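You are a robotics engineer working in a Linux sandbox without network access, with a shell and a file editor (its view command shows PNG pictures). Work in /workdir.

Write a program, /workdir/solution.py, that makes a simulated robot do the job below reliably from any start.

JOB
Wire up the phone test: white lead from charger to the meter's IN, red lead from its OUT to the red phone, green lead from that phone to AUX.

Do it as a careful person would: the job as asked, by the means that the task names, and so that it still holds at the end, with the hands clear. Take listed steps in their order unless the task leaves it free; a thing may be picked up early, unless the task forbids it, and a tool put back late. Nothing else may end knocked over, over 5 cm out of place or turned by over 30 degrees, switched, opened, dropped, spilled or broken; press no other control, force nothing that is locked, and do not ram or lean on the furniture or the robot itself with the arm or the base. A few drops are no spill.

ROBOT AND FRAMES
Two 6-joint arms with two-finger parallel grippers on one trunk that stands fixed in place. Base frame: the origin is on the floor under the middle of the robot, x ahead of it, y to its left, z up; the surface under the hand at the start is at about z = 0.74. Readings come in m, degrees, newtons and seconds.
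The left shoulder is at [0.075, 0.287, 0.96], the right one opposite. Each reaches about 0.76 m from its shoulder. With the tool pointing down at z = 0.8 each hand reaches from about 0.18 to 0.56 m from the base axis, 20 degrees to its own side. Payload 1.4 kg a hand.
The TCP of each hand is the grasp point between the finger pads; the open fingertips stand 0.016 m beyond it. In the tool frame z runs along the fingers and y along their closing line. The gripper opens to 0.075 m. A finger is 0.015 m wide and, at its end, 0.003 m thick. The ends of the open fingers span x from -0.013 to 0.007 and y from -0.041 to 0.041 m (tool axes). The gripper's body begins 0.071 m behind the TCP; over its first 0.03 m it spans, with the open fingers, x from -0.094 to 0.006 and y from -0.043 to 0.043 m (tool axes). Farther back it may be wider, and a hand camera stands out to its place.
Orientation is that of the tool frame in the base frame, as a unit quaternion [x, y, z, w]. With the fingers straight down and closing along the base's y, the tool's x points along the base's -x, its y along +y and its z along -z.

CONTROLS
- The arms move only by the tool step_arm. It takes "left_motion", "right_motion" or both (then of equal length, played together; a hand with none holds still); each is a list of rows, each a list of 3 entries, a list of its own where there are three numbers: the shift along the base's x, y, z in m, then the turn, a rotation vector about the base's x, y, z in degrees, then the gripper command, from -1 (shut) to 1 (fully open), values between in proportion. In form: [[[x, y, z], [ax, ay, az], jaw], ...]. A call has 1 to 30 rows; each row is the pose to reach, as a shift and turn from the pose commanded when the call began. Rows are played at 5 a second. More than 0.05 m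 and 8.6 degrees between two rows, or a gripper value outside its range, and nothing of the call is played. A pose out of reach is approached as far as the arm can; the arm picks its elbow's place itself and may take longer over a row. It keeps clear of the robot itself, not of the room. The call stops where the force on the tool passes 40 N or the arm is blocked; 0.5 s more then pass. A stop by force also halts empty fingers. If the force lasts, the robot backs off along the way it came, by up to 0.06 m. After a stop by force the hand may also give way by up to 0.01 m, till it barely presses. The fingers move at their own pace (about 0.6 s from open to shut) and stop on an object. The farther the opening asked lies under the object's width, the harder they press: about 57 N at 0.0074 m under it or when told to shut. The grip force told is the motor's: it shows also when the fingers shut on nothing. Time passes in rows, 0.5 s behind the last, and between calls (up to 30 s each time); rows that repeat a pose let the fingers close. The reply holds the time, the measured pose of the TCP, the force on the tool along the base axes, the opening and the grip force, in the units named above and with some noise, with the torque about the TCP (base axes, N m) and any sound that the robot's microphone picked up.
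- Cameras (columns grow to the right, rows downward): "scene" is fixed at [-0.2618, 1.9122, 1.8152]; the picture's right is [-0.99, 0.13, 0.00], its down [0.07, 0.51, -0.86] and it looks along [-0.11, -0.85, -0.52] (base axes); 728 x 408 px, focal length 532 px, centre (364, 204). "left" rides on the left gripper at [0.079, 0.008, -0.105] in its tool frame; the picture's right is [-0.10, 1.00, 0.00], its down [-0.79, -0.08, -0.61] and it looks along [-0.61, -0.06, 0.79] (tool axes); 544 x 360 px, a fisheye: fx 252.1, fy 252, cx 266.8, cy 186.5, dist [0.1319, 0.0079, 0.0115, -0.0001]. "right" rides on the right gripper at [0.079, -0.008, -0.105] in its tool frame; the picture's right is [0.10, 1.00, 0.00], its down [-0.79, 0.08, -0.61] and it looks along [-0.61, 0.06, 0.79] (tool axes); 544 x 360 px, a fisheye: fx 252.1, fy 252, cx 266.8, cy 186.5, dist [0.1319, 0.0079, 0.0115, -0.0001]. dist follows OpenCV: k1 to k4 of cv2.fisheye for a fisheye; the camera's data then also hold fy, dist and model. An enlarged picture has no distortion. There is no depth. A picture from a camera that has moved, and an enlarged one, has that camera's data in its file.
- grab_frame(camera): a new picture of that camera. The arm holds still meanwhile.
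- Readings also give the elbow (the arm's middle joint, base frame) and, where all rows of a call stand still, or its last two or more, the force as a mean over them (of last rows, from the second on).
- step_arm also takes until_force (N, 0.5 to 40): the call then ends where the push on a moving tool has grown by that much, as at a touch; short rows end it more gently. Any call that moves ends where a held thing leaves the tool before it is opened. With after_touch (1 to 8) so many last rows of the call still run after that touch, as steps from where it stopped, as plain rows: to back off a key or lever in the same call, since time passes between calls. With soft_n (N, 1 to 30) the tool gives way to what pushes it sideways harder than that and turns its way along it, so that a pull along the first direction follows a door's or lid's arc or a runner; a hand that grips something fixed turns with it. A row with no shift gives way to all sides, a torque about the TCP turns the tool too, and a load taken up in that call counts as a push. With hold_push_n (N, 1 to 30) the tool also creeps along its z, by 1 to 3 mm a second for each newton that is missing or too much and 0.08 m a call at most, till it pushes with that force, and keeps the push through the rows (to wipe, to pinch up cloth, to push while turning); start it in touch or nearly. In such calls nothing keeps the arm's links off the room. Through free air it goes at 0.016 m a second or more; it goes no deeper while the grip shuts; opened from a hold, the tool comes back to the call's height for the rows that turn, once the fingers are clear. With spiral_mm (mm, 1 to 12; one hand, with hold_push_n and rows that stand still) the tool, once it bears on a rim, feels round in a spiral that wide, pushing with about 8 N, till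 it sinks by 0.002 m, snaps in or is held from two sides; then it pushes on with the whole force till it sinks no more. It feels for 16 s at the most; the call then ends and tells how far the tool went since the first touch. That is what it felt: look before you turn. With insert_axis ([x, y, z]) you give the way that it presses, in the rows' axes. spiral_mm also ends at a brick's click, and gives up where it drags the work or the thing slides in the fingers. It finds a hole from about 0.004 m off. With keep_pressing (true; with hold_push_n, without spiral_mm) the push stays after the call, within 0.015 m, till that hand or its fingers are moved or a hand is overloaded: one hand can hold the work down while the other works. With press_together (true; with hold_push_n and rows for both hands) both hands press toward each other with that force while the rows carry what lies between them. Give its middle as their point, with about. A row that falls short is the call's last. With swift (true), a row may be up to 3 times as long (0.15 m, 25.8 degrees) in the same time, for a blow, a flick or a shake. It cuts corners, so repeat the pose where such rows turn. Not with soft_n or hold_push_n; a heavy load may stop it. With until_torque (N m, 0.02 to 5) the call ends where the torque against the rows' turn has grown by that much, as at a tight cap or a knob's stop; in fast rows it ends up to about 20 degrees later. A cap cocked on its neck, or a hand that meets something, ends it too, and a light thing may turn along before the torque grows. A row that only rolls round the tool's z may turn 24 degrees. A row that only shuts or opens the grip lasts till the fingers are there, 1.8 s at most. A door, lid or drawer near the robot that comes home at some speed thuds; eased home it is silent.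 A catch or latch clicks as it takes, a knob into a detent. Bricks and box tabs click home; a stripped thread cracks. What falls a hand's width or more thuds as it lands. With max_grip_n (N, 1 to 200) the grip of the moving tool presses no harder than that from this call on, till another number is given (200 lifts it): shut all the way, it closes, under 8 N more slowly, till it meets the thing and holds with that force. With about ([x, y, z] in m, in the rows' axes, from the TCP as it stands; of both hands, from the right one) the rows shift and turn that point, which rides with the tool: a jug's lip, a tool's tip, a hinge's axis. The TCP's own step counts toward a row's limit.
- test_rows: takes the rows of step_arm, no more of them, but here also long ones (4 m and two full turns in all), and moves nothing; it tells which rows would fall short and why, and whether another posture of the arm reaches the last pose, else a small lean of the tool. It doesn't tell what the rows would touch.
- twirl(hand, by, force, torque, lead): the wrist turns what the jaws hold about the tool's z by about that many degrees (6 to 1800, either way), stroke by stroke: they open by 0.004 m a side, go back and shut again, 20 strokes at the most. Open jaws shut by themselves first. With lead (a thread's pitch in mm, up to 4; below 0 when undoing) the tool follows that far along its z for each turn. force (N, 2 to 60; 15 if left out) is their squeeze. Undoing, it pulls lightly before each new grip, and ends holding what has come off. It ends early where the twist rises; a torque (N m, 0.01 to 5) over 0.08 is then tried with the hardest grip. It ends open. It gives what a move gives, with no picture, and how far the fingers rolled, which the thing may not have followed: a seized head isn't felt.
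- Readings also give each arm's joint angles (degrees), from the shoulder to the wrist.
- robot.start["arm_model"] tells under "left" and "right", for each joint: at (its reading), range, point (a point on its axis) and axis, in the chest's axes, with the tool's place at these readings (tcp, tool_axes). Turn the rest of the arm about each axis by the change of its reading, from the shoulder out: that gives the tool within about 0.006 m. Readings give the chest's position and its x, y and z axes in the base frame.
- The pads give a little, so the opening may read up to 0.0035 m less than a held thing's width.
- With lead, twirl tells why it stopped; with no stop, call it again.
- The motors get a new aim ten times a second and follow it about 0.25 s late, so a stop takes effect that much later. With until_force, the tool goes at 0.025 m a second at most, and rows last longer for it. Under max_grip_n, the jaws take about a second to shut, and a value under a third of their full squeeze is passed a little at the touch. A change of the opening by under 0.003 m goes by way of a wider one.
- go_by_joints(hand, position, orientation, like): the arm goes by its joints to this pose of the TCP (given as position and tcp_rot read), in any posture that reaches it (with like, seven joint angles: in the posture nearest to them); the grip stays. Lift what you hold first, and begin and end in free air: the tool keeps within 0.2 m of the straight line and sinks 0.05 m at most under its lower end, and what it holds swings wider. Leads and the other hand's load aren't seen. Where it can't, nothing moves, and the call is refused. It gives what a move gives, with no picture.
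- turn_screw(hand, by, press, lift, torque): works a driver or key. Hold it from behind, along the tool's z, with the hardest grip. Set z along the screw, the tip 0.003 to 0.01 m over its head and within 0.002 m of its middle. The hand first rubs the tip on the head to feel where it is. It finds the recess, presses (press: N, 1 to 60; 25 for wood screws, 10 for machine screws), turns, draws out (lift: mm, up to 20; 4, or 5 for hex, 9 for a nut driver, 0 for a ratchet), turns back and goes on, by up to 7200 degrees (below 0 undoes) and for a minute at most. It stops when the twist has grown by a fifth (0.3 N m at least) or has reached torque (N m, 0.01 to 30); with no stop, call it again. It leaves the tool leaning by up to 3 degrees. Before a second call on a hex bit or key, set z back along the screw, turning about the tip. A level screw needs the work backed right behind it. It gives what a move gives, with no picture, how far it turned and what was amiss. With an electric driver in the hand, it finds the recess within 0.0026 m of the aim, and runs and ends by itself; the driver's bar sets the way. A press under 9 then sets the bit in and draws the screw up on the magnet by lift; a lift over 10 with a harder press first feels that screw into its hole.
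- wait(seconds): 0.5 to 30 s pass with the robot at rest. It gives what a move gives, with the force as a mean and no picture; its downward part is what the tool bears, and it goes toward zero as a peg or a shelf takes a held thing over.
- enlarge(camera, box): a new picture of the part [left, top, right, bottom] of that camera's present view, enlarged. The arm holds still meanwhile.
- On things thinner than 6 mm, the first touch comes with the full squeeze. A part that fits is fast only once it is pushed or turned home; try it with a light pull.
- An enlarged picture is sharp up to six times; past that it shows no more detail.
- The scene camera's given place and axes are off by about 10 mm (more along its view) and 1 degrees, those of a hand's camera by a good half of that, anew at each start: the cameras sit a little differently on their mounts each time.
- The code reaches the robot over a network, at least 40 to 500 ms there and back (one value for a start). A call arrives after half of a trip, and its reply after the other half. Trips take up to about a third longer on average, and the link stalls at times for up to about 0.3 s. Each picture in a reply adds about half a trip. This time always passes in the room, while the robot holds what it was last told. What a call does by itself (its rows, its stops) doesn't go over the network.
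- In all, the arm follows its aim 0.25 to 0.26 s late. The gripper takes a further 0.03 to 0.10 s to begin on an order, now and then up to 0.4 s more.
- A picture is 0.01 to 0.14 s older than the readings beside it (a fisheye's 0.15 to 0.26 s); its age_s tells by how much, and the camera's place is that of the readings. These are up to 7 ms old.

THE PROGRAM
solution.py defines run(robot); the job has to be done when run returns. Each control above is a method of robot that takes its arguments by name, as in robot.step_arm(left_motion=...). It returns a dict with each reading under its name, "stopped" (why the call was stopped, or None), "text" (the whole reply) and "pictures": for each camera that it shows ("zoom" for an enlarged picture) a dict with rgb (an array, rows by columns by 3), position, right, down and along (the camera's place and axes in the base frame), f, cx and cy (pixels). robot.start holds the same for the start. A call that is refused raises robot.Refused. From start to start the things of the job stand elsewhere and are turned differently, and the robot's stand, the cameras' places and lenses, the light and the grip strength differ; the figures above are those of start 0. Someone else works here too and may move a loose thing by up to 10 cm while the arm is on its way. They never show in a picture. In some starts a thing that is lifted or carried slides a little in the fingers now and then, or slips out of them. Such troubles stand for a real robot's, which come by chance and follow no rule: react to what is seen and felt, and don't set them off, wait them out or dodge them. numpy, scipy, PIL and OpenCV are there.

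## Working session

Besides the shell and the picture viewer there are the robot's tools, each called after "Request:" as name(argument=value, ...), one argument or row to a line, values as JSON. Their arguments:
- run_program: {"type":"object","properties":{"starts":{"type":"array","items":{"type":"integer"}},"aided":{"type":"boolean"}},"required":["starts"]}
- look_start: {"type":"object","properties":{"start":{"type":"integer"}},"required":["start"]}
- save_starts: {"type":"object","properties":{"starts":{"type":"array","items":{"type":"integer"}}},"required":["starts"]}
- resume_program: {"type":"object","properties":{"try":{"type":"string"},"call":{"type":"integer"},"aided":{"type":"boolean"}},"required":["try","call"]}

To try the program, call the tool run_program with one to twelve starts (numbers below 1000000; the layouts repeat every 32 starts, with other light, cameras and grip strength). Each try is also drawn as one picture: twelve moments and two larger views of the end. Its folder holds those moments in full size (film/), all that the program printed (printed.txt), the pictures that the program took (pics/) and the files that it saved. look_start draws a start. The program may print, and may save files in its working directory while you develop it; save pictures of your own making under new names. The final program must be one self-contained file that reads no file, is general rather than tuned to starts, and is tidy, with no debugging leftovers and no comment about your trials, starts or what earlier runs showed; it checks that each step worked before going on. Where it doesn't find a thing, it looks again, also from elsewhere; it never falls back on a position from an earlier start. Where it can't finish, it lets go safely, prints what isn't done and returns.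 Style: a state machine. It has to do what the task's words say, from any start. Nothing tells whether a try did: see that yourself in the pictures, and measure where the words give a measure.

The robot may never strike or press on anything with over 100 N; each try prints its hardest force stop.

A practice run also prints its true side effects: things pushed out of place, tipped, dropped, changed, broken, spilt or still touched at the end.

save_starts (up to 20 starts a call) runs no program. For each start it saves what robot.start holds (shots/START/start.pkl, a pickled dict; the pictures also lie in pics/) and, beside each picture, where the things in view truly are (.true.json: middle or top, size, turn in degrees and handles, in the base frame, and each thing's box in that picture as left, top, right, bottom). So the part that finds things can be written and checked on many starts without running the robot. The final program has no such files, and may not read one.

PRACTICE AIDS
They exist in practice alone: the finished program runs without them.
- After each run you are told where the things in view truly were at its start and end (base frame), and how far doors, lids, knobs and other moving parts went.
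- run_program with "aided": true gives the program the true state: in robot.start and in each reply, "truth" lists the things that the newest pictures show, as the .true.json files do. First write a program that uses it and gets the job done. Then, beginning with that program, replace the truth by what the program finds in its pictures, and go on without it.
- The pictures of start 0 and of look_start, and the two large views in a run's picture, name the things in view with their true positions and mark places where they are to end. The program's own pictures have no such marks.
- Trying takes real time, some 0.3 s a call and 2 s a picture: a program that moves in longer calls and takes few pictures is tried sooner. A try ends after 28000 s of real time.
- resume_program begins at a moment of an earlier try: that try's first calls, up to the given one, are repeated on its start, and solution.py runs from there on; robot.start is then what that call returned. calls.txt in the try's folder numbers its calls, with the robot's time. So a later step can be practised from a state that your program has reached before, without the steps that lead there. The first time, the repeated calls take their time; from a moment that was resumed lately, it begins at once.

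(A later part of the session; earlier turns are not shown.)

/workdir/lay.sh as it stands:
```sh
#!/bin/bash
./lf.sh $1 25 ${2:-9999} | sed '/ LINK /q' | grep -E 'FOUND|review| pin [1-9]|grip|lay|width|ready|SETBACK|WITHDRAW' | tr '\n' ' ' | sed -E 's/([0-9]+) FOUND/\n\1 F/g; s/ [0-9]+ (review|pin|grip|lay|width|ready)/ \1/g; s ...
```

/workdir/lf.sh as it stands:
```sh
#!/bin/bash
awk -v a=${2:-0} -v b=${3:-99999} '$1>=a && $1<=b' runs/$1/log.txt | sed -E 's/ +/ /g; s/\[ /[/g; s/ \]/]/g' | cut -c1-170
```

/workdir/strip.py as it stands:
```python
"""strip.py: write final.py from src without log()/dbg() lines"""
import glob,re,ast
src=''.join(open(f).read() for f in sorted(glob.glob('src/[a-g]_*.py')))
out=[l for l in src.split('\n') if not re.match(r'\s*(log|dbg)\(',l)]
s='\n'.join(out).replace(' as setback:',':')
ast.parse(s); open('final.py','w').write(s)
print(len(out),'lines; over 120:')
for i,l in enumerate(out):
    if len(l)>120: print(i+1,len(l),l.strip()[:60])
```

```bash
cd /workdir; for r in runs/032_*; do echo "== $r lays $(grep -c ' lay ' $r/log.txt) withdraw $(grep -c WITHDRAW $r/log.txt) seatmax $(grep ' seat ' $r/log.txt | awk '{print $NF}' | sort -n | tail -1)"; [ $r = runs/032_start72 ] || grep -E " OUT the|SETBACK|PUSHED" $r/log.txt | grep -v "snap" | sed -E 's/ +/ /g' | cut -c1-120; done; ./lay.sh 032_start8906 | cut -c1-150 | head -90
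```

```text
== runs/032_start1286 lays 4 withdraw 0 seatmax 0.36
== runs/032_start185 lays 4 withdraw 0 seatmax 0.36
== runs/032_start223 lays 6 withdraw 0 seatmax 0.33
== runs/032_start2311 lays 4 withdraw 0 seatmax 0.31
352 PUSHED 2 16 [ 4.4 -0.2 1.4 -0.1 0.2 -0.4] 9.1
== runs/032_start3339 lays 5 withdraw 0 seatmax 0.34
== runs/032_start4450 lays 3 withdraw 0 seatmax 0.25
== runs/032_start5517 lays 6 withdraw 0 seatmax 0.35
635 PUSHED 5 22 [12.7 -0.2 0.7 -0.6 0.6 0.1] 14.0
647 PUSHED 5 22 [12.9 -0.2 -0.3 -0.6 0.6 0. ] 14.0
== runs/032_start6641 lays 4 withdraw 0 seatmax 0.42
== runs/032_start72 lays 2 withdraw 0 seatmax 2.69
== runs/032_start7767 lays 4 withdraw 0 seatmax 0.29
== runs/032_start8906 lays 6 withdraw 0 seatmax 0.66
563 SETBACK Setback the plug has left the fingers
575 OUT the red lead's small plug in the red phone [inf, inf]
== runs/032_start9993 lays 5 withdraw 0 seatmax 0.42

45 F 4 [513 -64 -33] [-14 -29] pin 16 F review 5 crossing T tangled T 
49 F 3 [514 5 20] [-13 10] review 7 taken T placed T tangled T 
71 F 4 [513 -64 -32] [-14 -29] pin 16 F review 5 crossing T tangled T grip T 23 [-15 0 0] 33 width 7 lay [447 -89 -0] [-80 -55] 
104 F 3 [498 -3 19] [-29 2] review 6 placed T tangled T 
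116 F 4 [450 -100 -27] [-77 -66] pin 20 F review 13 crossing T placed T tangled T 
120 F 3 [498 -2 19] [-29 2] review 6 placed T tangled T grip T 27 [-15 0 0] 33 width 11 lay [447 4 -0] [-80 10] 
166 F 4 [450 -99 -40] [-77 -64] pin 24 F review 13 crossing T placed T tangled T 
170 F 3 [450 7 14] [-76 12] pin 27 T review 14 taken T cord T placed T tangled T 
175 F 4 [450 -99 -39] [-77 -64] pin 24 F review 13 crossing T placed T tangled T grip T 23 [-15 0 0] 33 width 7 lay [447 -89 -0] [-80 -55] 
212 F 3 [447 -5 13] [-80 0] pin 28 F review 11 placed T tangled T 
217 F 4 [452 -98 -19] [-75 -63] pin 25 F review 15 crossing T placed T tangled T 
221 F 3 [447 -5 13] [-80 0] pin 28 F review 11 placed T tangled T grip T 27 [-15 0 0] 33 width 11 lay [447 4 -0] [-80 10] 
263 F 4 [456 -98 -44] [-71 -63] pin 25 F review 15 crossing T placed T tangled T 
267 F 3 [450 4 7] [-77 10] pin 27 T review 16 taken T cord T placed T tangled T 
272 F 4 [455 -99 -43] [-71 -64] pin 25 F review 15 crossing T placed T tangled T grip T 23 [-15 0 0] 33 width 7 lay [447 -89 -0] [-80 -55] 
314 F 3 [441 -6 8] [-85 -0] pin 27 F review 13 placed T tangled T 
319 F 4 [453 -98 -22] [-73 -64] ready F 
323 F 3 [441 -6 8] [-86 -0] pin 27 F review 13 placed T tangled T grip T 27 [-15 0 0] 33 width 11 lay [447 4 -0] [-80 10] 
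366 F 4 [456 -99 -47] [-71 -65] ready F 
370 F 3 [448 5 5] [-78 11] ready F 
```

View /workdir/runs/032_start8906/film.png

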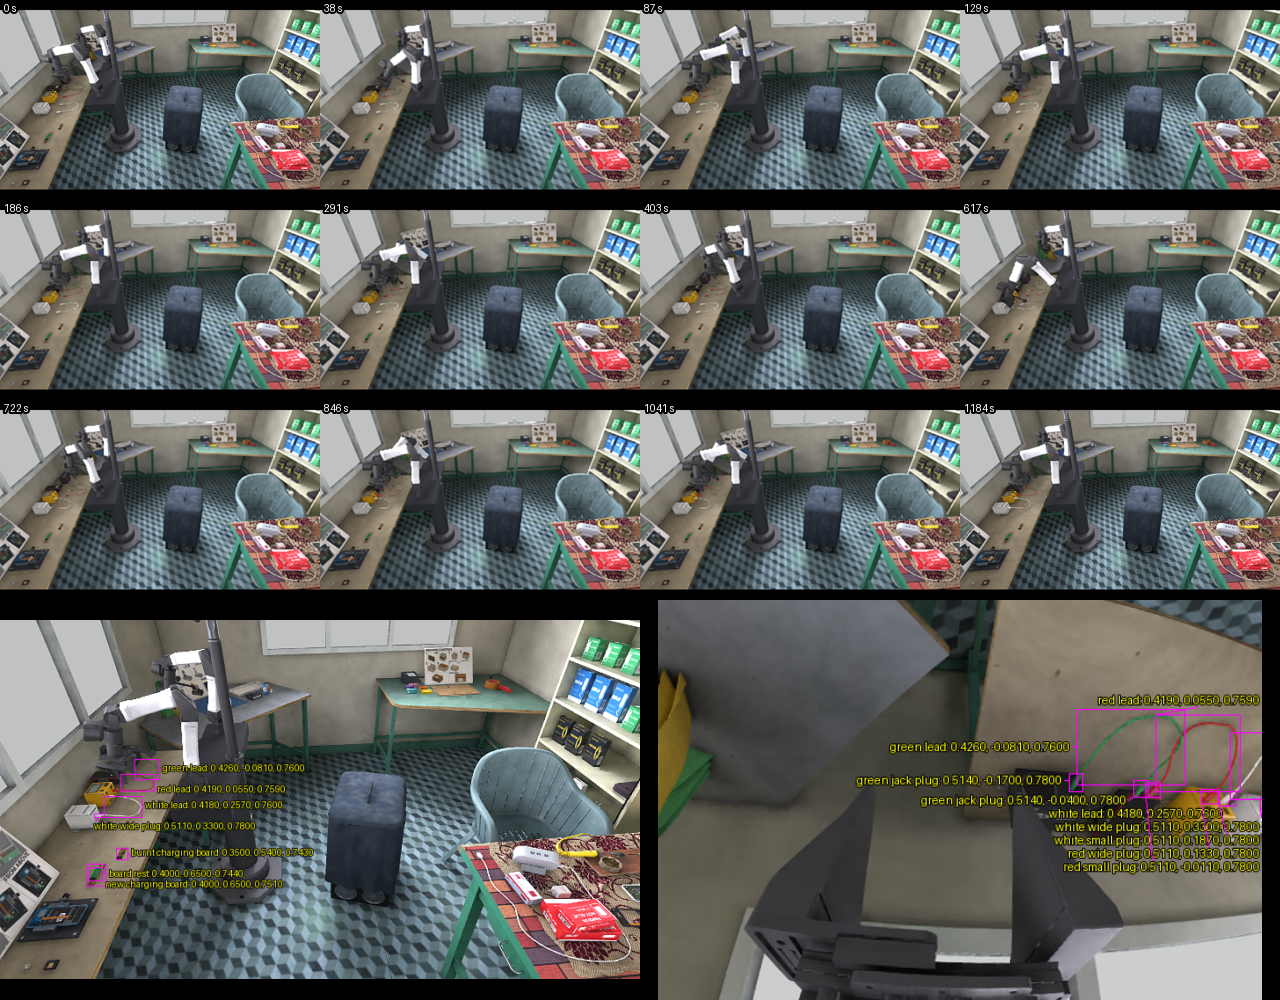

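```bash
cd /workdir && diff -r src src_032 && echo same; python strip.py && wc -l final.py && grep -n -i -E "log\(|dbg|pickle|open\(|truth|trial|start [0-9]|earlier run" final.py | head -30; python -m pyflakes final.py 2>/dev/null | head
```

```text
same
1625 lines; over 120:
1624 final.py
115:        out.rgb = np.dstack([np.log(self.rgb + 8) @ np.float32([-135, 0, 165])] * 3)
830:        red, green, blue = np.moveaxis(np.log((colours + 8) / (bare + 8)).astype(np.float32), 2, 0)
```

```bash
cd /workdir && sed -n 1,420p final.py
```

```text
"""Wire up the phone test: charger -> meter IN (white), meter OUT -> red phone (red), red phone -> AUX (green).

The arms' readings are millimetres and degrees off, so all fine work goes by the hand cameras: outlines of the
fingers, devices and plugs are fitted to enlarged pictures, and each fit anchors the hand on what it sees.
The state machine is the class Job at the end. Lengths are in metres and angles in radians unless said otherwise.
"""
import copy
from contextlib import suppress
from itertools import islice, product

import cv2
import numpy as np
from scipy.optimize import least_squares
from scipy.spatial.transform import Rotation

MM = 1e-3
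DEG = np.pi / 180


# ---------------------------------------------------------------- rigid poses

def pose(position=(0, 0, 0), rotation=None):
    """A 4 x 4 pose from a position and a rotation matrix."""
    out = np.eye(4)
    out[:3, 3] = position
    if rotation is not None:
        out[:3, :3] = rotation
    return out


def shift(x=0.0, y=0.0, z=0.0):
    return pose((x, y, z))


def turn(yaw=0.0, pitch=0.0, roll=0.0):
    """A turn in radians; a positive pitch dips the x axis."""
    return pose(rotation=Rotation.from_euler("ZYX", [yaw, pitch, roll]).as_matrix())


def from_vector(vector):
    return pose(vector[:3], Rotation.from_rotvec(vector[3:]).as_matrix())


def to_vector(place):
    return np.r_[place[:3, 3], Rotation.from_matrix(place[:3, :3]).as_rotvec()]


def inverse(place):
    return pose(-place[:3, :3].T @ place[:3, 3], place[:3, :3].T)


def carry(place, points):
    return np.asarray(points, float) @ place[:3, :3].T + place[:3, 3]


def angles(place):
    """Yaw, pitch and roll of a pose."""
    return Rotation.from_matrix(place[:3, :3]).as_euler("ZYX")


def unit(vectors):
    return vectors / np.maximum(np.linalg.norm(vectors, axis=-1, keepdims=True), 1e-12)


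def spread(length, angle):
    """One value for each of the three shifts, another for each of the three turns."""
    return np.repeat([length, angle], 3)


def upright(place, height):
    """A pose set level, at a given height."""
    return pose((*place[:2, 3], height)) @ turn(angles(place)[0])


def level_match(points, targets):
    """The level turn and shift that best bring points onto their targets."""
    points, targets = np.array(points) * (1, 1, 0), np.array(targets) * (1, 1, 0)
    before, after = ((cloud - cloud.mean(axis=0)) @ (1, 1j, 0) for cloud in (points, targets))
    return pose(targets.mean(axis=0)) @ turn(np.angle(np.vdot(before, after))) @ pose(-points.mean(axis=0))


# ---------------------------------------------------------------- pictures

class Picture:
    """One picture, its lens, and the camera's pose in the base frame."""

    def __init__(self, data):
        self.rgb = np.asarray(data["rgb"], np.float32)
        self.height, self.width = self.rgb.shape[:2]
        self.focal = np.array([data["f"], data.get("fy", data["f"])])
        self.centre = np.array([data["cx"], data["cy"]]) - 0.5
        self.dist = data["dist"] if data.get("model") == "fisheye" else None
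        axes = np.array([data["right"], data["down"], data["along"]]).T
        self.told = pose(data["position"], Rotation.from_matrix(axes).as_matrix())
        self.place = self.told

    def pixels(self, points):
        """Pixels of points given in the camera's frame."""
        points = np.asarray(points, float)
        if self.dist is None:
            return points[..., :2] / np.maximum(points[..., 2:], 1e-3) * self.focal + self.centre
        radius = np.maximum(np.linalg.norm(points[..., :2], axis=-1, keepdims=True), 1e-9)
        angle = np.arctan2(radius, points[..., 2:])
        bent = angle * np.polyval([*self.dist[::-1], 1], angle ** 2)
        return points[..., :2] * bent / radius * self.focal + self.centre

    def rays(self, pixels):
        """Unit rays, in the camera's frame, through pixels of an enlarged picture."""
        flat = (np.asarray(pixels, float) - self.centre) / self.focal
        return unit(np.concatenate([flat, np.ones_like(flat[..., :1])], axis=-1))

    def blueness(self):
        """The picture in greys that tell white from the bench's brown, whether lit or in shade."""
        out = copy.copy(self)
        out.rgb = np.dstack([np.log(self.rgb + 8) @ np.float32([-135, 0, 165])] * 3)
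        return out

    def holds(self, pixels, margin=2):
        return np.all((pixels > margin) & (pixels < [self.width - 1 - margin, self.height - 1 - margin]), axis=-1)


def sample(image, pixels):
    """Interpolated values at a two-dimensional array of pixels."""
    return cv2.remap(image, pixels.astype(np.float32), None, cv2.INTER_LINEAR, borderMode=cv2.BORDER_REPLICATE)


def blur(image, sigma):
    return cv2.GaussianBlur(image, (0, 0), sigma)


# ---------------------------------------------------------------- fitting outlines to pictures

BRIGHT = (0.5, 0.4, 0.1)


class Edges:
    """Points on a thing's edges, their tangents, and the colour that lies to the left of each tangent."""

    def __init__(self, points, tangents, colours, weights=1.0):
        self.points = np.asarray(points, float)
        self.tangents = np.asarray(tangents, float)
        self.colours = np.broadcast_to(np.asarray(colours, float), self.points.shape)
        self.weights = np.broadcast_to(np.asarray(weights, float), len(self.points))

    @staticmethod
    def join(parts):
        return Edges(*(np.concatenate([getattr(part, name) for part in parts])
                       for name in ("points", "tangents", "colours", "weights")))

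    def only(self, keep):
        return Edges(self.points[keep], self.tangents[keep], self.colours[keep], self.weights[keep])

    def drawn(self, picture, place):
        """Pixels and picture normals of the edge points for a pose in the camera's frame."""
        pixels = picture.pixels(carry(place, self.points))
        ahead = unit(picture.pixels(carry(place, self.points + self.tangents * 0.1 * MM)) - pixels)
        return pixels, np.stack([ahead[:, 1], -ahead[:, 0]], axis=1)


def find_edges(image, pixels, normals, colours, reach):
    """Offset along each normal to the best step of the expected colour, and that step's height."""
    steps = np.arange(-np.ceil(reach) - 2, np.ceil(reach) + 3)
    profile = sample(image, pixels[:, None] + steps[:, None] * normals[:, None])
    slope = (profile[:, 2:] - profile[:, :-2]) / 2
    height = np.where(colours.any(axis=1)[:, None], np.einsum("nsc,nc->ns", slope, colours),
                      np.linalg.norm(slope, axis=2) / 1.7)
    before, middle, after = height[:, :-2], height[:, 1:-1], height[:, 2:]
    peaks = np.where((middle >= before) & (middle > after), np.maximum(middle, 0), 0)
    best = np.argmax(np.sqrt(peaks) * np.exp(-0.5 * (steps[2:-2] / reach) ** 2), axis=1)
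    rows = np.arange(len(best))
    bend = np.minimum((before - 2 * middle + after)[rows, best], -1e-6)
    fraction = np.clip(0.5 * (before - after)[rows, best] / bend, -0.5, 0.5)
    return steps[2:-2][best] + fraction, peaks[rows, best]


class Fit:
    """A fitted pose, the share of the visible edge points that agree with it, and their number."""

    def __init__(self, place, share=0.0, count=0):
        self.place, self.share, self.count = place, share, count

    def merit(self):
        return self.share ** 3 * self.count


def fit_pose(picture, outline, guess, doubt, reaches, hidden=None, prior=None):
    """Draw an outline onto the picture's edges; doubt is the prior's width along and about the thing's axes."""
    place, fit = guess, Fit(guess)
    prior = guess if prior is None else prior
    probes = [from_vector(step) for step in np.eye(6) * 1e-5]
    for reach in reaches:
        edges = outline(place)
        pixels, normals = edges.drawn(picture, place)
        seen = picture.holds(pixels, reach)
        if hidden is not None:
            seen &= ~hidden(carry(place, edges.points))
        if seen.sum() < 8:
            return Fit(place)
        edges, pixels, normals = edges.only(seen), pixels[seen], normals[seen]
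        image = blur(picture.rgb, float(np.clip(reach / 6, 0.6, 1.5)))
        offsets, heights = find_edges(image, pixels, normals, edges.colours, reach)
        found = pixels + offsets[:, None] * normals
        trust = np.clip((heights - 1.0) / 3.0, 0, 1)
        for width in (1.0, 0.7, 0.5, 0.5):
            now = picture.pixels(carry(place, edges.points))
            misses = np.sum((found - now) * normals, axis=1)
            slopes = np.stack([np.sum((picture.pixels(carry(place @ probe, edges.points)) - now) * normals, axis=1)
                               for probe in probes], axis=1) / 1e-5
            weights = edges.weights * trust / (1 + (misses / (width * reach / 2)) ** 2) ** 2 / max(reach / 2, 1) ** 2
            stiffness = 1 / np.asarray(doubt) ** 2
            matrix = slopes.T @ (slopes * weights[:, None]) + np.diag(stiffness)
            pull = slopes.T @ (misses * weights) + stiffness * to_vector(inverse(place) @ prior)
            place = place @ from_vector(np.linalg.solve(matrix, pull))
        agree = (np.abs(misses) < max(1.0, reach / 2)) & (trust > 0.3)
        fit = Fit(place, float(np.average(agree, weights=edges.weights)), int(agree.sum()))
    return fit


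def slide_outline(picture, outline, guesses, radius, hidden=None):
    """Slide each guess's outline over the picture; gives the best pose and its score from 0 to 1."""
    smooth, fields = blur(picture.rgb, 0.8), {}
    best, best_score = guesses[0], 0.0
    for guess in guesses:
        edges = outline(guess)
        pixels, normals = edges.drawn(picture, guess)
        seen = picture.holds(pixels, -radius / 2) & edges.colours.any(axis=1)
        if hidden is not None:
            seen &= ~hidden(carry(guess, edges.points))
        if seen.sum() < max(8, 0.06 * len(seen)):
            continue
        cells = np.round(pixels[seen]).astype(int)
        low, high = cells.min(axis=0), cells.max(axis=0) + 1
        scores, pad = 0, 2 * radius
        for colour in np.unique(edges.colours[seen], axis=0):
            if tuple(colour) not in fields:
                image = smooth @ colour.astype(np.float32)
                slope = np.dstack([cv2.Sobel(image, -1, 1, 0), cv2.Sobel(image, -1, 0, 1)]) / 8
                slope /= np.linalg.norm(slope, axis=2, keepdims=True) + 2.5
                fields[tuple(colour)] = np.pad(slope, ((pad, pad), (pad, pad), (0, 0)))
            own = np.all(edges.colours[seen] == colour, axis=1)
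            stamp = np.zeros((*(high - low)[::-1], 2), np.float32)
            np.add.at(stamp, tuple((cells[own] - low).T[::-1]), (normals * edges.weights[:, None])[seen][own])
            window = fields[tuple(colour)][low[1] + radius:high[1] + 3 * radius, low[0] + radius:high[0] + 3 * radius]
            scores = scores + cv2.matchTemplate(window, stamp, cv2.TM_CCORR)
        _, score, _, cell = cv2.minMaxLoc(scores)
        score /= edges.weights[seen].sum() if hidden is not None else edges.weights.sum()
        if score > best_score:
            middle = pixels[seen].mean(axis=0)
            before, after = picture.rays([middle, middle + cell - radius])
            best, best_score = from_vector(np.r_[0, 0, 0, np.cross(before, after)]) @ guess, score
    return best, best_score


def hull_order(corners, place):
    """The corners of a convex body that make its outline, in order, and their places in a unit picture."""
    seen = carry(place, corners)
    flat = seen[:, :2] / np.maximum(seen[:, 2:], 1e-3)
    order = cv2.convexHull((flat * 1000).astype(np.float32), clockwise=True, returnPoints=False)[:, 0]
    return order, flat[order]


def silhouette(corners, place, step, colour, weight=1.0):
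    """Evenly spaced edge points on the outline of a convex body; step is an angle as seen by the camera."""
    order, flat = hull_order(corners, place)
    lengths = np.linalg.norm(np.roll(flat, -1, axis=0) - flat, axis=1)
    ends = np.cumsum(lengths)
    at = np.arange(step / 2, ends[-1], step)
    side = np.searchsorted(ends, at)
    start, run = corners[order][side], (np.roll(corners[order], -1, axis=0) - corners[order])[side]
    return Edges(start + run * (1 - (ends[side] - at) / lengths[side])[:, None], unit(run), colour, weight)


def covers(corners, place, points, margin=0.0):
    """Which points of the camera's frame lie on the picture of a convex body, widened by an angle."""
    _, flat = hull_order(corners, place)
    run = unit(np.roll(flat, -1, axis=0) - flat)
    offsets = (points[:, :2] / np.maximum(points[:, 2:], 1e-3))[:, None] - flat
    return np.all(offsets[..., 0] * run[:, 1] - offsets[..., 1] * run[:, 0] > -margin, axis=1)


def block(low, high, radius=0.0):
    """Corners of a box with rounded edges, from measures in millimetres."""
    low, high = np.asarray(low, float), np.asarray(high, float)
    ball = unit(np.array([way for way in product(range(3), repeat=3) if max(way) == 2] if radius else [(0, 0, 0)]))
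    signs = np.array(list(product((-1, 1), repeat=3)))
    return np.concatenate([np.where(sign > 0, high, low) + sign * radius * (ball - 1) for sign in signs]) * MM


def lathe(*rings):
    """Corners of a round body along x, from (x, radius) pairs in millimetres."""
    around = np.arange(24) * np.pi / 12
    return np.array([(x, r * np.cos(a), r * np.sin(a)) for x, r in rings for a in around]) * MM


def wedge(*sections):
    """Corners of a flat body along x, from (x, width, height) triples in millimetres."""
    return np.array([(x, a * w, b * h) for x, w, h in sections for a in (-0.5, 0.5) for b in (-0.5, 0.5)]) * MM


# ---------------------------------------------------------------- what the things look like

# Letters on the devices' faces: outlines as y,z in tenths of a millimetre from the first socket.
CHARGER_PRINT = """
250,268 235,265 224,259 216,250 216,246 228,242 240,254 255,255 264,251 272,239 273,227 272,215 268,208 261,202 252,199
241,200 234,204 227,213 214,209 220,196 235,188 254,186 266,188 279,198 286,208 289,225 286,245 279,258 264,265 /
186,265 186,236 184,234 153,234 150,236 150,265 137,266 135,264 135,188 150,188 150,219 153,222 185,222 186,219 186,189
188,188 203,189 202,266 / 96,222 93,219 75,219 73,224 85,252 / 21,233 19,229 -6,229 -11,232 -17,237 -17,247 -9,253
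18,254 20,252 / -80,269 -97,268 -108,263 -116,256 -119,248 -108,245 -106,245 -100,251 -92,255 -75,255 -66,248 -61,234
-61,222 -64,211 -69,204 -79,200 -98,201 -108,207 -108,214 -106,216 -88,217 -89,230 -121,230 -122,202 -115,194 -100,188
-80,186 -66,189 -53,199 -47,209 -45,220 -45,239 -51,255 -66,265 / -201,266 -200,254 -157,254 -154,252 -155,235 -196,234
-196,224 -194,222 -155,222 -154,204 -156,201 -202,201 -203,188 -138,189 -139,266 / -231,232 -233,230 -257,230 -264,233
-268,239 -266,248 -260,253 -234,254 -231,253 / 77,266 74,264 48,192 48,188 62,188 70,207 99,206 108,188 122,188 94,265 /
-10,266 -22,262 -28,256 -32,247 -32,236 -28,228 -18,220 -17,217 -34,191 -34,188 -18,188 -1,215 4,217 19,215 21,188
37,189 36,265 / -260,266 -270,264 -280,258 -284,247 -282,234 -279,228 -268,218 -286,191 -285,188 -271,189 -250,217
-233,217 -231,214 -231,189 -215,189 -215,266 / 102,-184 76,-254 73,-257 45,-185 43,-183 33,-184 68,-270 77,-270 80,-268
114,-186 113,-183 / -162,-232 -164,-234 -191,-234 -193,-233 -181,-196 -177,-193 / 165,-183 162,-185 163,-192 199,-192
202,-195 203,-216 201,-218 188,-215 173,-216 162,-225 158,-233 157,-243 160,-256 166,-264 173,-269 182,-272 200,-270
209,-264 213,-258 215,-253 213,-251 207,-251 198,-261 189,-263 181,-263 171,-257 167,-246 170,-231 180,-224 190,-223
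204,-229 213,-228 210,-184 / -77,-181 -88,-185 -95,-191 -98,-202 -96,-215 -85,-226 -93,-230 -99,-236 -101,-243 -100,-253
-94,-264 -78,-271 -65,-271 -53,-266 -46,-260 -43,-251 -44,-248 -51,-247 -60,-260 -69,-263 -82,-261 -89,-254 -90,-241
-84,-234 -74,-231 -65,-231 -63,-228 -64,-222 -77,-220 -87,-213 -88,-201 -85,-193 -77,-189 -67,-188 -59,-193 -53,-203
-44,-203 -46,-194 -52,-186 -67,-181 / -185,-183 -218,-268 -211,-270 -207,-266 -200,-248 -195,-243 -160,-243 -156,-248
-148,-268 -140,-270 -137,-268 -171,-183"""
METER_PRINT = """
31,275 31,118 34,116 59,116 62,117 62,262 62,275 57,277 / -14,275 -25,217 -28,210 -30,275 -58,277 -60,275 -60,118
-58,116 -39,116 -28,117 -18,175 -14,183 -12,174 -12,117 -7,115 18,117 19,274 16,277 / -457,245 -455,240 -455,173
-456,151 -459,146 -464,145 -468,149 -471,155 -471,240 -470,245 -463,249 / -471,278 -486,272 -496,263 -502,244 -501,150
-498,138 -492,128 -483,121 -471,116 -455,116 -440,122 -430,133 -424,152 -425,250 -430,261 -437,270 -454,278 / -542,276
-544,275 -544,151 -550,145 -556,146 -561,153 -561,275 -588,277 -590,275 -590,149 -583,130 -575,123 -566,117 -545,116
-534,119 -524,127 -517,138 -515,151 -515,271 -517,276 / -664,276 -667,274 -665,247 -649,246 -647,244 -647,121 -646,118
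-619,118 -616,122 -617,243 -615,246 -598,248 -597,272 -601,276 / 47,-225 46,-280 40,-289 32,-292 20,-291 12,-284 9,-276
9,-228 6,-224 -6,-225 -6,-278 -3,-289 3,-297 16,-303 32,-304 48,-300 57,-292 62,-279 62,-227 60,-224 / -46,-223 -64,-223
-74,-227 -81,-233 -84,-240 -80,-242 -70,-243 -65,-238 -57,-235 -42,-237 -38,-242 -38,-248 -42,-253 -73,-261 -83,-268
-86,-278 -86,-286 -83,-293 -77,-299 -63,-304 -43,-304 -28,-299 -21,-290 -19,-283 -31,-281 -42,-290 -52,-292 -64,-290
-71,-284 -70,-278 -66,-272 -37,-265 -25,-258 -22,-248 -22,-239 -26,-232 -34,-226 / -115,-255 -119,-257 -141,-257
-149,-250 -148,-241 -141,-238 -121,-237 -115,-239 / -115,-285 -118,-290 -143,-290 -149,-287 -153,-282 -153,-275
-146,-269 -121,-268 -115,-271 / -145,-225 -155,-228 -162,-234 -165,-246 -161,-254 -155,-262 -168,-272 -169,-283
-167,-291 -161,-298 -146,-303 -100,-302 -100,-227 -102,-225 / -234,-224 -238,-227 -253,-276 -256,-278 -258,-274
-274,-227 -276,-224 -293,-225 -296,-237 -294,-302 -285,-303 -282,-301 -281,-248 -278,-252 -261,-302 -255,-303 -249,-300
-232,-248 -230,-254 -230,-300 -227,-302 -217,-302 -215,-300 -216,-226 / -370,-224 -372,-226 -371,-237 -331,-237
-326,-239 -326,-254 -329,-257 -367,-257 -369,-259 -369,-267 -365,-269 -329,-268 -326,-272 -326,-286 -329,-290 -372,-290
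-375,-292 -373,-302 -315,-303 -311,-301 -310,-228 -312,-225 / -449,-225 -447,-237 -427,-237 -423,-239 -422,-302
-415,-303 -408,-301 -407,-239 -402,-237 -381,-237 -381,-224 / -517,-224 -519,-226 -520,-234 -518,-237 -478,-237
-474,-239 -474,-253 -476,-257 -514,-257 -516,-259 -516,-267 -511,-269 -476,-268 -474,-276 -474,-288 -476,-289 -521,-290
-522,-302 -459,-302 -458,-228 -460,-225 / -552,-258 -555,-262 -578,-262 -585,-259 -589,-253 -588,-243 -582,-238
-558,-237 -553,-239 / -585,-225 -594,-228 -602,-235 -605,-242 -605,-254 -601,-263 -591,-270 -589,-274 -607,-300
-607,-303 -591,-302 -575,-278 -570,-274 -556,-274 -553,-276 -551,-303 -537,-301 -538,-225"""
SPEAKER_PRINT = """
101,237 99,236 87,202 88,199 112,199 114,200 / 112,257 115,252 147,160 145,158 128,159 118,181 84,182 81,180 72,158
54,158 54,163 87,255 90,257 / 38,257 40,254 40,190 38,181 33,170 21,160 4,157 -16,158 -33,164 -40,173 -46,186 -46,255
-43,257 -25,256 -25,197 -23,184 -14,175 2,173 13,178 19,189 20,255 22,257 / -60,257 -88,214 -89,209 -59,163 -58,158
-78,158 -100,195 -103,196 -128,159 -147,158 -146,163 -117,209 -118,214 -144,252 -144,256 -125,257 -103,224 -80,257"""


# ---------------------------------------------------------------- the things of the job

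TABLE_Z = 0.74
SOCKET_Z = TABLE_Z + 40 * MM
TRUNK_BOXES = np.array([[(-1, -1, -1), (0.158, 1, 0.845)], [(-1, -1, -1), (0.11, 1, 1)]])
SEATED_PLUG_BOX = np.array([(-95, -6, -40), (0, 6, 4)]) * MM
RED, GREEN, WHITE = (1.0, -0.5, -0.5), (-0.5, 1.0, -0.5), (0.1, 0.3, 0.6)
YELLOW, DARK, STEEL, ANY = (0.6, 0.3, -0.9), (-0.4, -0.4, -0.2), (0.0, 0.6, 0.4), (0.0, 0.0, 0.0)


def line(start, end, colour):
    """Edge points between two points given in millimetres."""
    start, run = np.array(start) * MM, np.subtract(end, start) * MM
    count = max(1, round(np.linalg.norm(run) / (0.94 * MM)))
    return Edges(start + np.outer(np.arange(0.5, count) / count, run), [unit(run)] * count, colour)


def loop(corners, colour=BRIGHT):
    return Edges.join([line(start, end, colour) for start, end in zip(corners, np.roll(corners, -1, axis=0))])


def letters(text):
    shapes = [np.array([pair.split(",") for pair in shape.split()], float) / 10 for shape in text.split("/")]
    return [loop(np.insert(shape, 0, 0, axis=1)) for shape in shapes]


def slot(y, width, height, colour=BRIGHT, turning=1):
    """The border of a rectangle on a face; the colour lies outside it, or inside with turning -1."""
    corners = [(0, y + a * width / 2, b * height / 2) for a, b in ((1, 1), (-1, 1), (-1, -1), (1, -1))]
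    return loop(corners[::turning], colour)


def oval(y, z, across, up, colour=BRIGHT, turning=1):
    around = np.linspace(0, 2 * np.pi * turning, 24 if across < 10 else 60, endpoint=False)
    return loop(np.c_[0 * around, y + across * np.cos(around), z + up * np.sin(around)], colour)


class Look:
    """A bolted-down device, in millimetres: x runs into its face, y to the left, z up, from its first socket."""

    def __init__(self, low, high, colour, marks):
        self.low, self.high = np.array(low) * MM, np.array(high) * MM
        self.corners = block(low, high, 2.1)
        self.colour, self.marks = colour, Edges.join(marks)
        self.middle = np.array([0, (self.low[1] + self.high[1]) / 2, 0])

    def fine(self, place):
        return self.marks

    def coarse(self, place):
        if self.colour is None:
            return self.marks
        return Edges.join([self.marks, silhouette(self.corners, place, 0.003, self.colour)])


OUT_Y, JACK_Y = -54.4, -28.95
LOOKS = {
    "charger": Look((0, -36.9, -37.6), (99, 36.9, 35.5), WHITE, letters(CHARGER_PRINT) + [slot(0, 13.4, 5.75)]),
    "meter": Look((0, -76.5, -37.7), (86, 22, 35.6), YELLOW,
                  letters(METER_PRINT) + [slot(0, 9.65, 3.55), slot(OUT_Y, 13.4, 5.65)]),
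    "phone": Look((0, -45.5, -37.2), (155, 38.3, 8.3), None, [
        slot(0, 9.4, 3.5), slot(0, 11.05, 5.15, STEEL, -1),
        oval(JACK_Y, 0, 2.15, 2.15), oval(JACK_Y, 0, 3, 3, STEEL, -1),
        line((0.3, 24.8, -3.72), (0.3, -33, -3.72), RED), line((2.8, -32, 4.55), (2.8, 23.8, 4.55), RED),
        line((10, 31.95, 4.55), (90, 31.95, 4.55), RED), line((90, -39.9, 4.55), (10, -39.9, 4.55), RED),
        line((3.4, 33.2, 3.1), (3.4, 33.2, -2.6), RED), line((3.4, -41.3, -2.6), (3.4, -41.3, 3.1), RED),
```

```bash
cd /workdir && sed -n 420,800p final.py
```

```text
        line((3.4, 33.2, 3.1), (3.4, 33.2, -2.6), RED), line((3.4, -41.3, -2.6), (3.4, -41.3, 3.1), RED),
        line((31.3, -33, -39.6), (31.3, 20.7, -39.6), BRIGHT),
        loop([(60.3, 12.8, 5.2), (37.85, 11.3, 5.2), (40.65, -28.75, 5.2), (63.1, -27.2, 5.2)])]),
    "speaker": Look((0, -96.8, -37.9), (69.5, 24.2, 45.2), DARK, letters(SPEAKER_PRINT) + [
        oval(0, 0, 2.15, 2.15), oval(0, 0, 3.05, 3.05, turning=-1),
        oval(-59.1, 2.75, 28.1, 30.3), oval(-59.1, 2.75, 30.1, 32.3, turning=-1),
        line((0, -60, -37.8), (0, 20, -37.8), BRIGHT)]),
}


class Shape:
    """A plug: x runs along it to its tip, from the middle of its body's front."""

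    def __init__(self, name, size, body, metal, sleeve):
        self.name, self.body, self.metal, self.sleeve = name, body, metal, sleeve
        self.length, self.width, self.height = np.array(size) * MM
        self.reach = metal[:, 0].max()
        self.cord = lathe((sleeve[:, 0].min() / MM, 2), (sleeve[:, 0].min() / MM - 30, 2))

    def outline(self, place, colour, with_metal=False):
        solids, parts = [self.body, self.sleeve] + [self.metal] * with_metal, []
        for solid in solids:
            edges = silhouette(solid, place, 0.003, colour, 0.5 if solid is self.sleeve else 1.0)
            points = carry(place, edges.points)
            covered = [covers(other, place, points, -0.003 if other is self.metal else 0.003)
                       for other in solids + [self.cord] if other is not solid]
            parts.append(edges.only(~np.any(covered, axis=0)))
        return Edges.join(parts)


WIDE = Shape("wide plug", (28, 16, 9), block((-28, -8, -4.5), (0, 8, 4.5), 2.0),
             wedge((0, 12, 4.6), (7.1, 12, 4.6), (9.1, 10.7, 1.5)), lathe((-28, 3.35), (-37, 2.55)))
SMALL = Shape("small plug", (25.7, 12.4, 7.9), block((-25.7, -6.2, -3.95), (0, 6.2, 3.95), 2.0),
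              wedge((0, 8.3, 2.4), (4.6, 8.3, 2.4), (6.5, 7, 1)), lathe((-25.7, 3.35), (-35.9, 2.45)))
JACK = Shape("jack plug", (25.6, 8.8, 8.8), lathe((0, 4.1), (-0.3, 4.38), (-25.3, 4.38), (-25.6, 4.1)),
             lathe((0, 1.75), (11.8, 1.75), (13.3, 1.1), (14, 0.2)), lathe((-25.6, 3.3), (-34.7, 2.55)))
CORD_WIDTH = 4 * MM


class Link:
    """A plug and its socket, at an offset along its device. Beside that socket's y lies the plug's berth on the bench:
    the least, best and greatest y from where it can be picked up without touching what is plugged in before it."""

    def __init__(self, lead, colour, shape, device, offset, berth, socket):
        self.colour, self.shape, self.device = colour, shape, device
        self.offset, self.berth = offset * MM, np.array(berth) * MM
        self.name = f"the {lead} lead's {shape.name} in {socket}"

    @property
    def earlier(self):
        return LINKS[:LINKS.index(self)]

    @property
    def partner(self):
        return LINKS[LINKS.index(self) ^ 1]

    @property
    def side(self):
        """1 for the left end of a lead, -1 for its right end."""
        return -1 if self.partner in self.earlier else 1

    @property
    def other_colours(self):
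        return {WHITE, RED, GREEN} - {self.colour}

    def renderings(self, picture, with_metal=False):
        """The forms of a picture in which the plug may show best, each with the plug's outline in it."""
        yield picture, lambda place: self.shape.outline(place, self.colour)
        if self.colour == WHITE:
            yield picture.blueness(), lambda place: self.shape.outline(place, self.colour, with_metal)


LINKS = [Link("white", WHITE, WIDE, "charger", 0, (-50, 25, 90), "the charger"),
         Link("white", WHITE, SMALL, "meter", 0, (-20, 35, 75), "the meter's IN"),
         Link("red", RED, WIDE, "meter", OUT_Y, (-70, -15, 10), "the meter's OUT"),
         Link("red", RED, SMALL, "phone", 0, (-30, 10, 55), "the red phone"),
         Link("green", GREEN, JACK, "phone", JACK_Y, (-95, -55, -15), "the red phone"),
         Link("green", GREEN, JACK, "speaker", 0, (-95, -45, 40), "AUX")]


class Bench:
    """The devices as far as they are found, and the plugs that sit in them."""

    def __init__(self):
        self.devices, self.plugged = {}, set()

    def socket(self, link):
        return self.devices[link.device] @ shift(y=link.offset)

    def berth(self, link):
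        """Where a plug best lies before it is plugged in."""
        return self.socket(link) @ shift(-0.08, link.berth[1], TABLE_Z + link.shape.height / 2 - SOCKET_Z)

    def front(self, y):
        """The x of the row of faces at a given y."""
        places = sorted((place[1, 3], place[0, 3]) for place in self.devices.values())
        return np.interp(y, *zip(*places))

    def middle(self, name):
        """The y of a device's middle."""
        return carry(self.devices[name], LOOKS[name].middle)[1]

    def nearest(self, y):
        """The names of the devices, by their distance from a given y."""
        return sorted(self.devices, key=lambda name: abs(self.middle(name) - y))

    def bodies(self):
        """Corners of the convex things that stand over the bench."""
        parts = [(place, LOOKS[name].corners) for name, place in self.devices.items()]
        parts += [(self.socket(link), part) for link in self.plugged for part in (link.shape.body, link.shape.sleeve)]
        return [carry(place, corners) for place, corners in parts]

    def clear(self, points, margin, to_come=()):
        """Whether points keep off the devices, the plugs in them with their hanging cords, and the robot's own body."""
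        boxes = [(place, LOOKS[name].low, LOOKS[name].high) for name, place in self.devices.items()]
        boxes += [(self.socket(link), *SEATED_PLUG_BOX) for link in [*self.plugged, *to_come]]
        boxes += [(np.eye(4), *box) for box in TRUNK_BOXES]
        for place, low, high in boxes:
            local = carry(inverse(place), points)
            if np.all((local > low - margin) & (local < high + margin), axis=1).any():
                return False
        return True


# ---------------------------------------------------------------- the hands

JOINTS = [0, 1, 3, 4, 5, 6]
JOINT_STIFFNESS = np.array([338.0, 250.0, 250.0, 13.0, 15.0, 13.0])
JOINT_DOUBT = np.array([0.4, 0.4, 0.4, 3.0, 3.0, 3.0]) * DEG
FULL_OPENING = 0.075
FINGERS_DOWN = pose(rotation=np.diag([-1.0, 1.0, -1.0]))
HEEL = np.array([7.0, 0.0, 16.0]) * MM
FINGER_TIP = ((16, -3.9, 7, 2.7), (14, -5.6, 7, 3.2), (-9, -25.5, 6.5, 7.4))
FINGER_ROOT = ((-9, -25.5, 6.5, 7.4), (-40, -63, 6.5, 22), (-62, -90, 6.5, 28))
PALM = block((-94, -48, -90), (6.5, 48, -60))
CAMERA_CASE = block((58, -30, -147), (118, 30, -87), 29)


class Setback(Exception):
    """A step did not go as it should."""


def finger(side, opening, sections):
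    """Corners of a piece of a finger, from (z, front x, back x, thickness) in the tool's frame."""
    return np.array([(x, side * (opening / MM / 2 + y), z) for z, front, back, thick in sections
                     for x, y in ((front, 0), (back - 0.5, 0), (back, thick), ((front + back) / 2, thick))]) * MM


def gripper(opening):
    """The convex pieces of the gripper."""
    return [finger(side, opening, part) for side in (-1, 1) for part in (FINGER_TIP, FINGER_ROOT)] + [PALM]


def hand_points(opening):
    """Points all over the gripper and its camera, in the tool's frame."""
    parts = np.linspace(0, 0.5, 6)[:, None, None, None]
    clouds = [(piece + parts * (piece[:, None] - piece)).reshape(-1, 3) for piece in gripper(opening)]
    return np.concatenate(clouds + [CAMERA_CASE])


def stance(position, yaw=0.0, tilt=0.0):
    """A tool pose with the fingers tilted forward from straight down."""
    return pose(position) @ turn(yaw, -tilt) @ FINGERS_DOWN


def between(start, end, part):
    swing = Rotation.from_matrix(end[:3, :3] @ start[:3, :3].T).as_rotvec()
    return pose(start[:3, 3] + part * (end[:3, 3] - start[:3, 3]),
                Rotation.from_rotvec(part * swing).as_matrix() @ start[:3, :3])


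def difference(start, end):
    """Shift and rotation vector, in the base's axes, that lead from one pose to another."""
    return np.r_[end[:3, 3] - start[:3, 3], Rotation.from_matrix(end[:3, :3] @ start[:3, :3].T).as_rotvec()]


def moved(place, step):
    """A pose after a shift and a turn about its own origin, in the base's axes."""
    return pose(place[:3, 3] + step[:3], Rotation.from_rotvec(step[3:]).as_matrix() @ place[:3, :3])


class Arm:
    """The kinematics of one arm."""

    def __init__(self, start, side):
        model = start["arm_model"][side]
        chest = pose(start["chest position"], np.array(start["chest axes"]).T)
        self.at = np.radians(model["at"])[JOINTS]
        self.limits = np.radians(model["range"])[JOINTS]
        self.points = carry(chest, model["point"])[JOINTS]
        self.axes = unit(np.array(model["axis"])[JOINTS] @ chest[:3, :3].T)
        self.tool = chest @ pose(model["tcp"], Rotation.from_matrix(np.array(model["tool_axes"]).T).as_matrix())

    def forward(self, joints):
        """The tool's pose and the Jacobian."""
        chain, points, axes = np.eye(4), [], []
        for point, axis, angle in zip(self.points, self.axes, joints - self.at):
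            points.append(carry(chain, point))
            axes.append(chain[:3, :3] @ axis)
            chain = chain @ pose(point, Rotation.from_rotvec(axis * angle).as_matrix()) @ pose(-point)
        tool = chain @ self.tool
        return tool, np.c_[np.cross(axes, tool[:3, 3] - np.array(points)), axes].T

    def solve(self, goal, joints):
        """Joint angles for a pose, near the given ones; None if it is out of reach."""
        for _ in range(30):
            tool, jacobian = self.forward(joints)
            miss = difference(tool, goal)
            if np.abs(miss).max() < 1e-4:
                inside = (joints > self.limits[:, 0] + 2 * DEG) & (joints < self.limits[:, 1] - 2 * DEG)
                return joints if inside.all() else None
            step = np.linalg.solve(jacobian.T @ jacobian + 1e-4 * np.eye(6), jacobian.T @ miss)
            joints = joints + step / max(1.0, np.abs(step).max() / 0.4)
        return None


class Hand:
    """One arm with its gripper and camera. Poses are true ones: the readings with their known error taken out."""

    def __init__(self, robot, side):
        self.robot, self.side, self.arm = robot, side, Arm(robot.start, side)
        self.sign = 1 if side == "left" else -1
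        self.heard, self.offsets, self.bias, self.lost = "", np.zeros(6), np.zeros(6), True
        self.note(robot.start)
        self.aim, self.opening = self.read, FULL_OPENING
        self.lens = Picture(robot.start["pictures"][side])
        self.mount = self.told_mount = inverse(self.read) @ self.lens.told

    def note(self, reply):
        self.read = pose(reply[self.side + "_position"], Rotation.from_quat(reply[self.side + "_tcp_rot"]).as_matrix())
        self.joints = np.radians(reply[self.side + "_joint angles"])[JOINTS]
        self.error = self.error_at(self.joints)
        self.width = reply[self.side + "_width"]
        self.force = np.array(reply.get(self.side + "_mean force", reply[self.side + "_ft_force"]))
        self.heard += str(reply.get("heard", ""))

    @property
    def place(self):
        return moved(self.read, self.error)

    @property
    def camera(self):
        return self.place @ self.mount

    def error_at(self, joints):
        """The shift and turn from the tool's reading to its true pose."""
        return self.arm.forward(joints)[1] @ self.offsets + self.bias

    def readings(self, *goals):
        """What the arm will read at each of these poses; None if it cannot go through them."""
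        joints, readings = self.joints, []
        for goal in goals:
            joints = self.arm.solve(moved(goal, -self.error_at(joints)), joints)
            if joints is None:
                return None
            readings.append(moved(goal, -self.error_at(joints)))
        return readings

    def drive(self, aims, step=0.03, rest=2, opening=None):
        """Lead the motors' aim through poses, by rows no longer than step."""
        self.opening = self.opening if opening is None else opening
        path = [self.aim]
        for aim in aims:
            start, change = path[-1], difference(path[-1], aim)
            count = int(max(np.linalg.norm(change[:3]) / step, np.linalg.norm(change[3:]) / (7 * DEG))) + 1
            path += [between(start, aim, (k + 1) / count) for k in range(count)]
        path = path[1:] + path[-1:] * rest
        for first in range(0, len(path), 30):
            changes = [difference(self.aim, aim) for aim in path[first:first + 30]]
            rows = [[change[:3].tolist(), np.degrees(change[3:]).tolist(), 2 * self.opening / FULL_OPENING - 1]
                    for change in changes]
            reply = self.robot.step_arm(**{self.side + "_motion": rows})
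            self.note(reply)
            if reply["stopped"] or "out of reach" in reply["text"]:
                self.aim = self.read
                raise Setback(reply["stopped"] or "a pose is out of reach")
            self.aim = path[first + len(rows) - 1]

    def go(self, *goals, **options):
        """Move through poses by what the readings lack of them, which also takes up the joints' sag."""
        self.aim = self.read
        self.drive(self.readings(*goals) or [moved(goal, -self.error) for goal in goals], **options)

    def nudge(self, step, rest=1):
        """Move the motors' aim on by a shift and a turn in the base's axes."""
        self.drive([moved(self.aim, step)], rest=rest)

    def grip(self, opening):
        self.drive([], rest=4, opening=opening)

    def spring(self, point, force):
        """The change of aim with which the soft joints press at a point with a force, and the tool does not turn."""
        tool, jacobian = self.arm.forward(self.joints)
        wrench = np.r_[force, np.cross(point - self.place[:3, 3], force)]
        return difference(tool, self.arm.forward(self.joints + jacobian.T @ wrench / JOINT_STIFFNESS)[0])

    def anchor(self, seen, known):
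        """Correct the readings so that a thing seen from the camera lies at its known pose.
        What the joints' offsets can explain is laid on them, so that it carries over to other postures."""
        error = difference(self.read, known @ inverse(seen) @ inverse(self.mount))
        if np.any(np.abs(error) > spread(0.05, 13 * DEG)):
            self.error, self.offsets, self.bias = np.zeros((3, 6))
            raise Setback("what the camera sees does not agree with the readings")
        jacobian = self.arm.forward(self.joints)[1]
        doubt = jacobian * JOINT_DOUBT ** 2
        self.offsets = doubt.T @ np.linalg.solve(doubt @ jacobian.T + np.diag(spread(8 * MM, 0.7 * DEG) ** 2), error)
        self.error, self.bias = error, error - jacobian @ self.offsets

    def look(self, point, radius):
        """An enlarged picture round a point of the base frame; radius is an angle."""
        middle = self.lens.pixels(carry(inverse(self.camera), point))
        half = np.clip(radius * self.lens.focal[0], 45, 170)
        middle = np.clip(middle, half, [self.lens.width - half, self.lens.height - half])
        reply = self.robot.enlarge(camera=self.side, box=[int(v) for v in (*(middle - half), *(middle + half))])
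        self.heard += str(reply.get("heard", ""))
        picture = Picture(reply["pictures"]["zoom"])
        self.read = picture.told @ inverse(self.told_mount)
        picture.place = self.camera
        return picture

    def hides(self, points, margin=0.006):
        """Which points of the camera's frame lie behind the fingers or the gripper's body."""
        return np.any([covers(piece, inverse(self.mount), points, margin) for piece in gripper(self.width)], axis=0)


# ---------------------------------------------------------------- seeing

def find_mount(hand):
    """Place the camera on the hand from where it sees the tips of the open fingers."""
    tool, heels, rays = inverse(hand.told_mount), [], []
    for side in (-1, 1):
        tip = finger(side, FULL_OPENING, FINGER_TIP)

        def outline(place):
            edges = silhouette(tip, place, 0.002, DARK)
            return edges.only(edges.points[:, 2] > -8 * MM)

        heel = HEEL + (0, side * FULL_OPENING / 2, 0)
        picture = hand.look(carry(hand.place, heel - (0, 0, 6 * MM)), 0.2)
        guess = tool
        for radius in (170, 40, 20):
            slid, _ = slide_outline(picture, outline, [shift(z=z * MM) @ guess for z in (0, -5, 5)], radius)
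            guess = pose(carry(slid, heel) - carry(tool, heel)) @ tool
        fit = max((fit_pose(picture, outline, shift(z=z * MM) @ guess, spread(5 * MM, 0.5 * DEG), (12, 8, 6, 4, 3, 2))
                   for z in (0, -2, 2)), key=Fit.merit)
        if fit.share < 0.7:
            return False
        heels.append(heel)
        rays.append(unit(carry(fit.place, heel)))

    def misses(step):
        bearings = unit(carry(tool @ from_vector(step), heels)) - rays
        return np.r_[bearings.ravel() / 0.0005, step / spread(6 * MM, 0.5 * DEG)]

    hand.mount = inverse(tool @ from_vector(least_squares(misses, np.zeros(6), x_scale=MM).x))
    return True


def find_device(hand, picture, look, hidden):
    """Search a wide picture for a device and fit it in a closer one; gives its pose in the camera's frame, or None."""
    camera = inverse(picture.place)
    guesses = [camera @ pose((x, picture.place[1, 3] + y, SOCKET_Z)) @ turn(roll=roll * DEG)
               for x, y, roll in product(np.arange(0.43, 0.63, 0.025), np.arange(-0.13, 0.17, 0.065), (-3, 3))]
    guess, score = slide_outline(picture, look.coarse, guesses, 45)
    if score < 0.25:
        return None
    middle = carry(guess, look.middle)
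    close = hand.look(carry(picture.place, middle), 0.07 / np.linalg.norm(middle))
    for _ in range(2):
        guesses = [pose(middle * farther) @ guess @ turn(yaw, 0, roll) for farther in (-0.05, -0.025, 0, 0.025, 0.05)
                   for yaw in (-5 * DEG, 0, 5 * DEG) for roll in (-3 * DEG, 0, 3 * DEG)]
        guess, _ = slide_outline(close, look.coarse, guesses, 40, hidden)
        fit = fit_pose(close, look.coarse, guess, spread(0.02, 5 * DEG), (8, 6, 4), hidden)
        fit = fit_pose(close, look.fine, fit.place, spread(0.02, 5 * DEG), (5, 4, 3, 2, 2), hidden)
        if fit.share > 0.8 and fit.count > 150:
            return fit.place
    return None


def track_device(hand, look, place, radius, hidden):
    """Fit a device expected within a radius of a pose, and anchor the hand on it; gives the picture, or None."""
```

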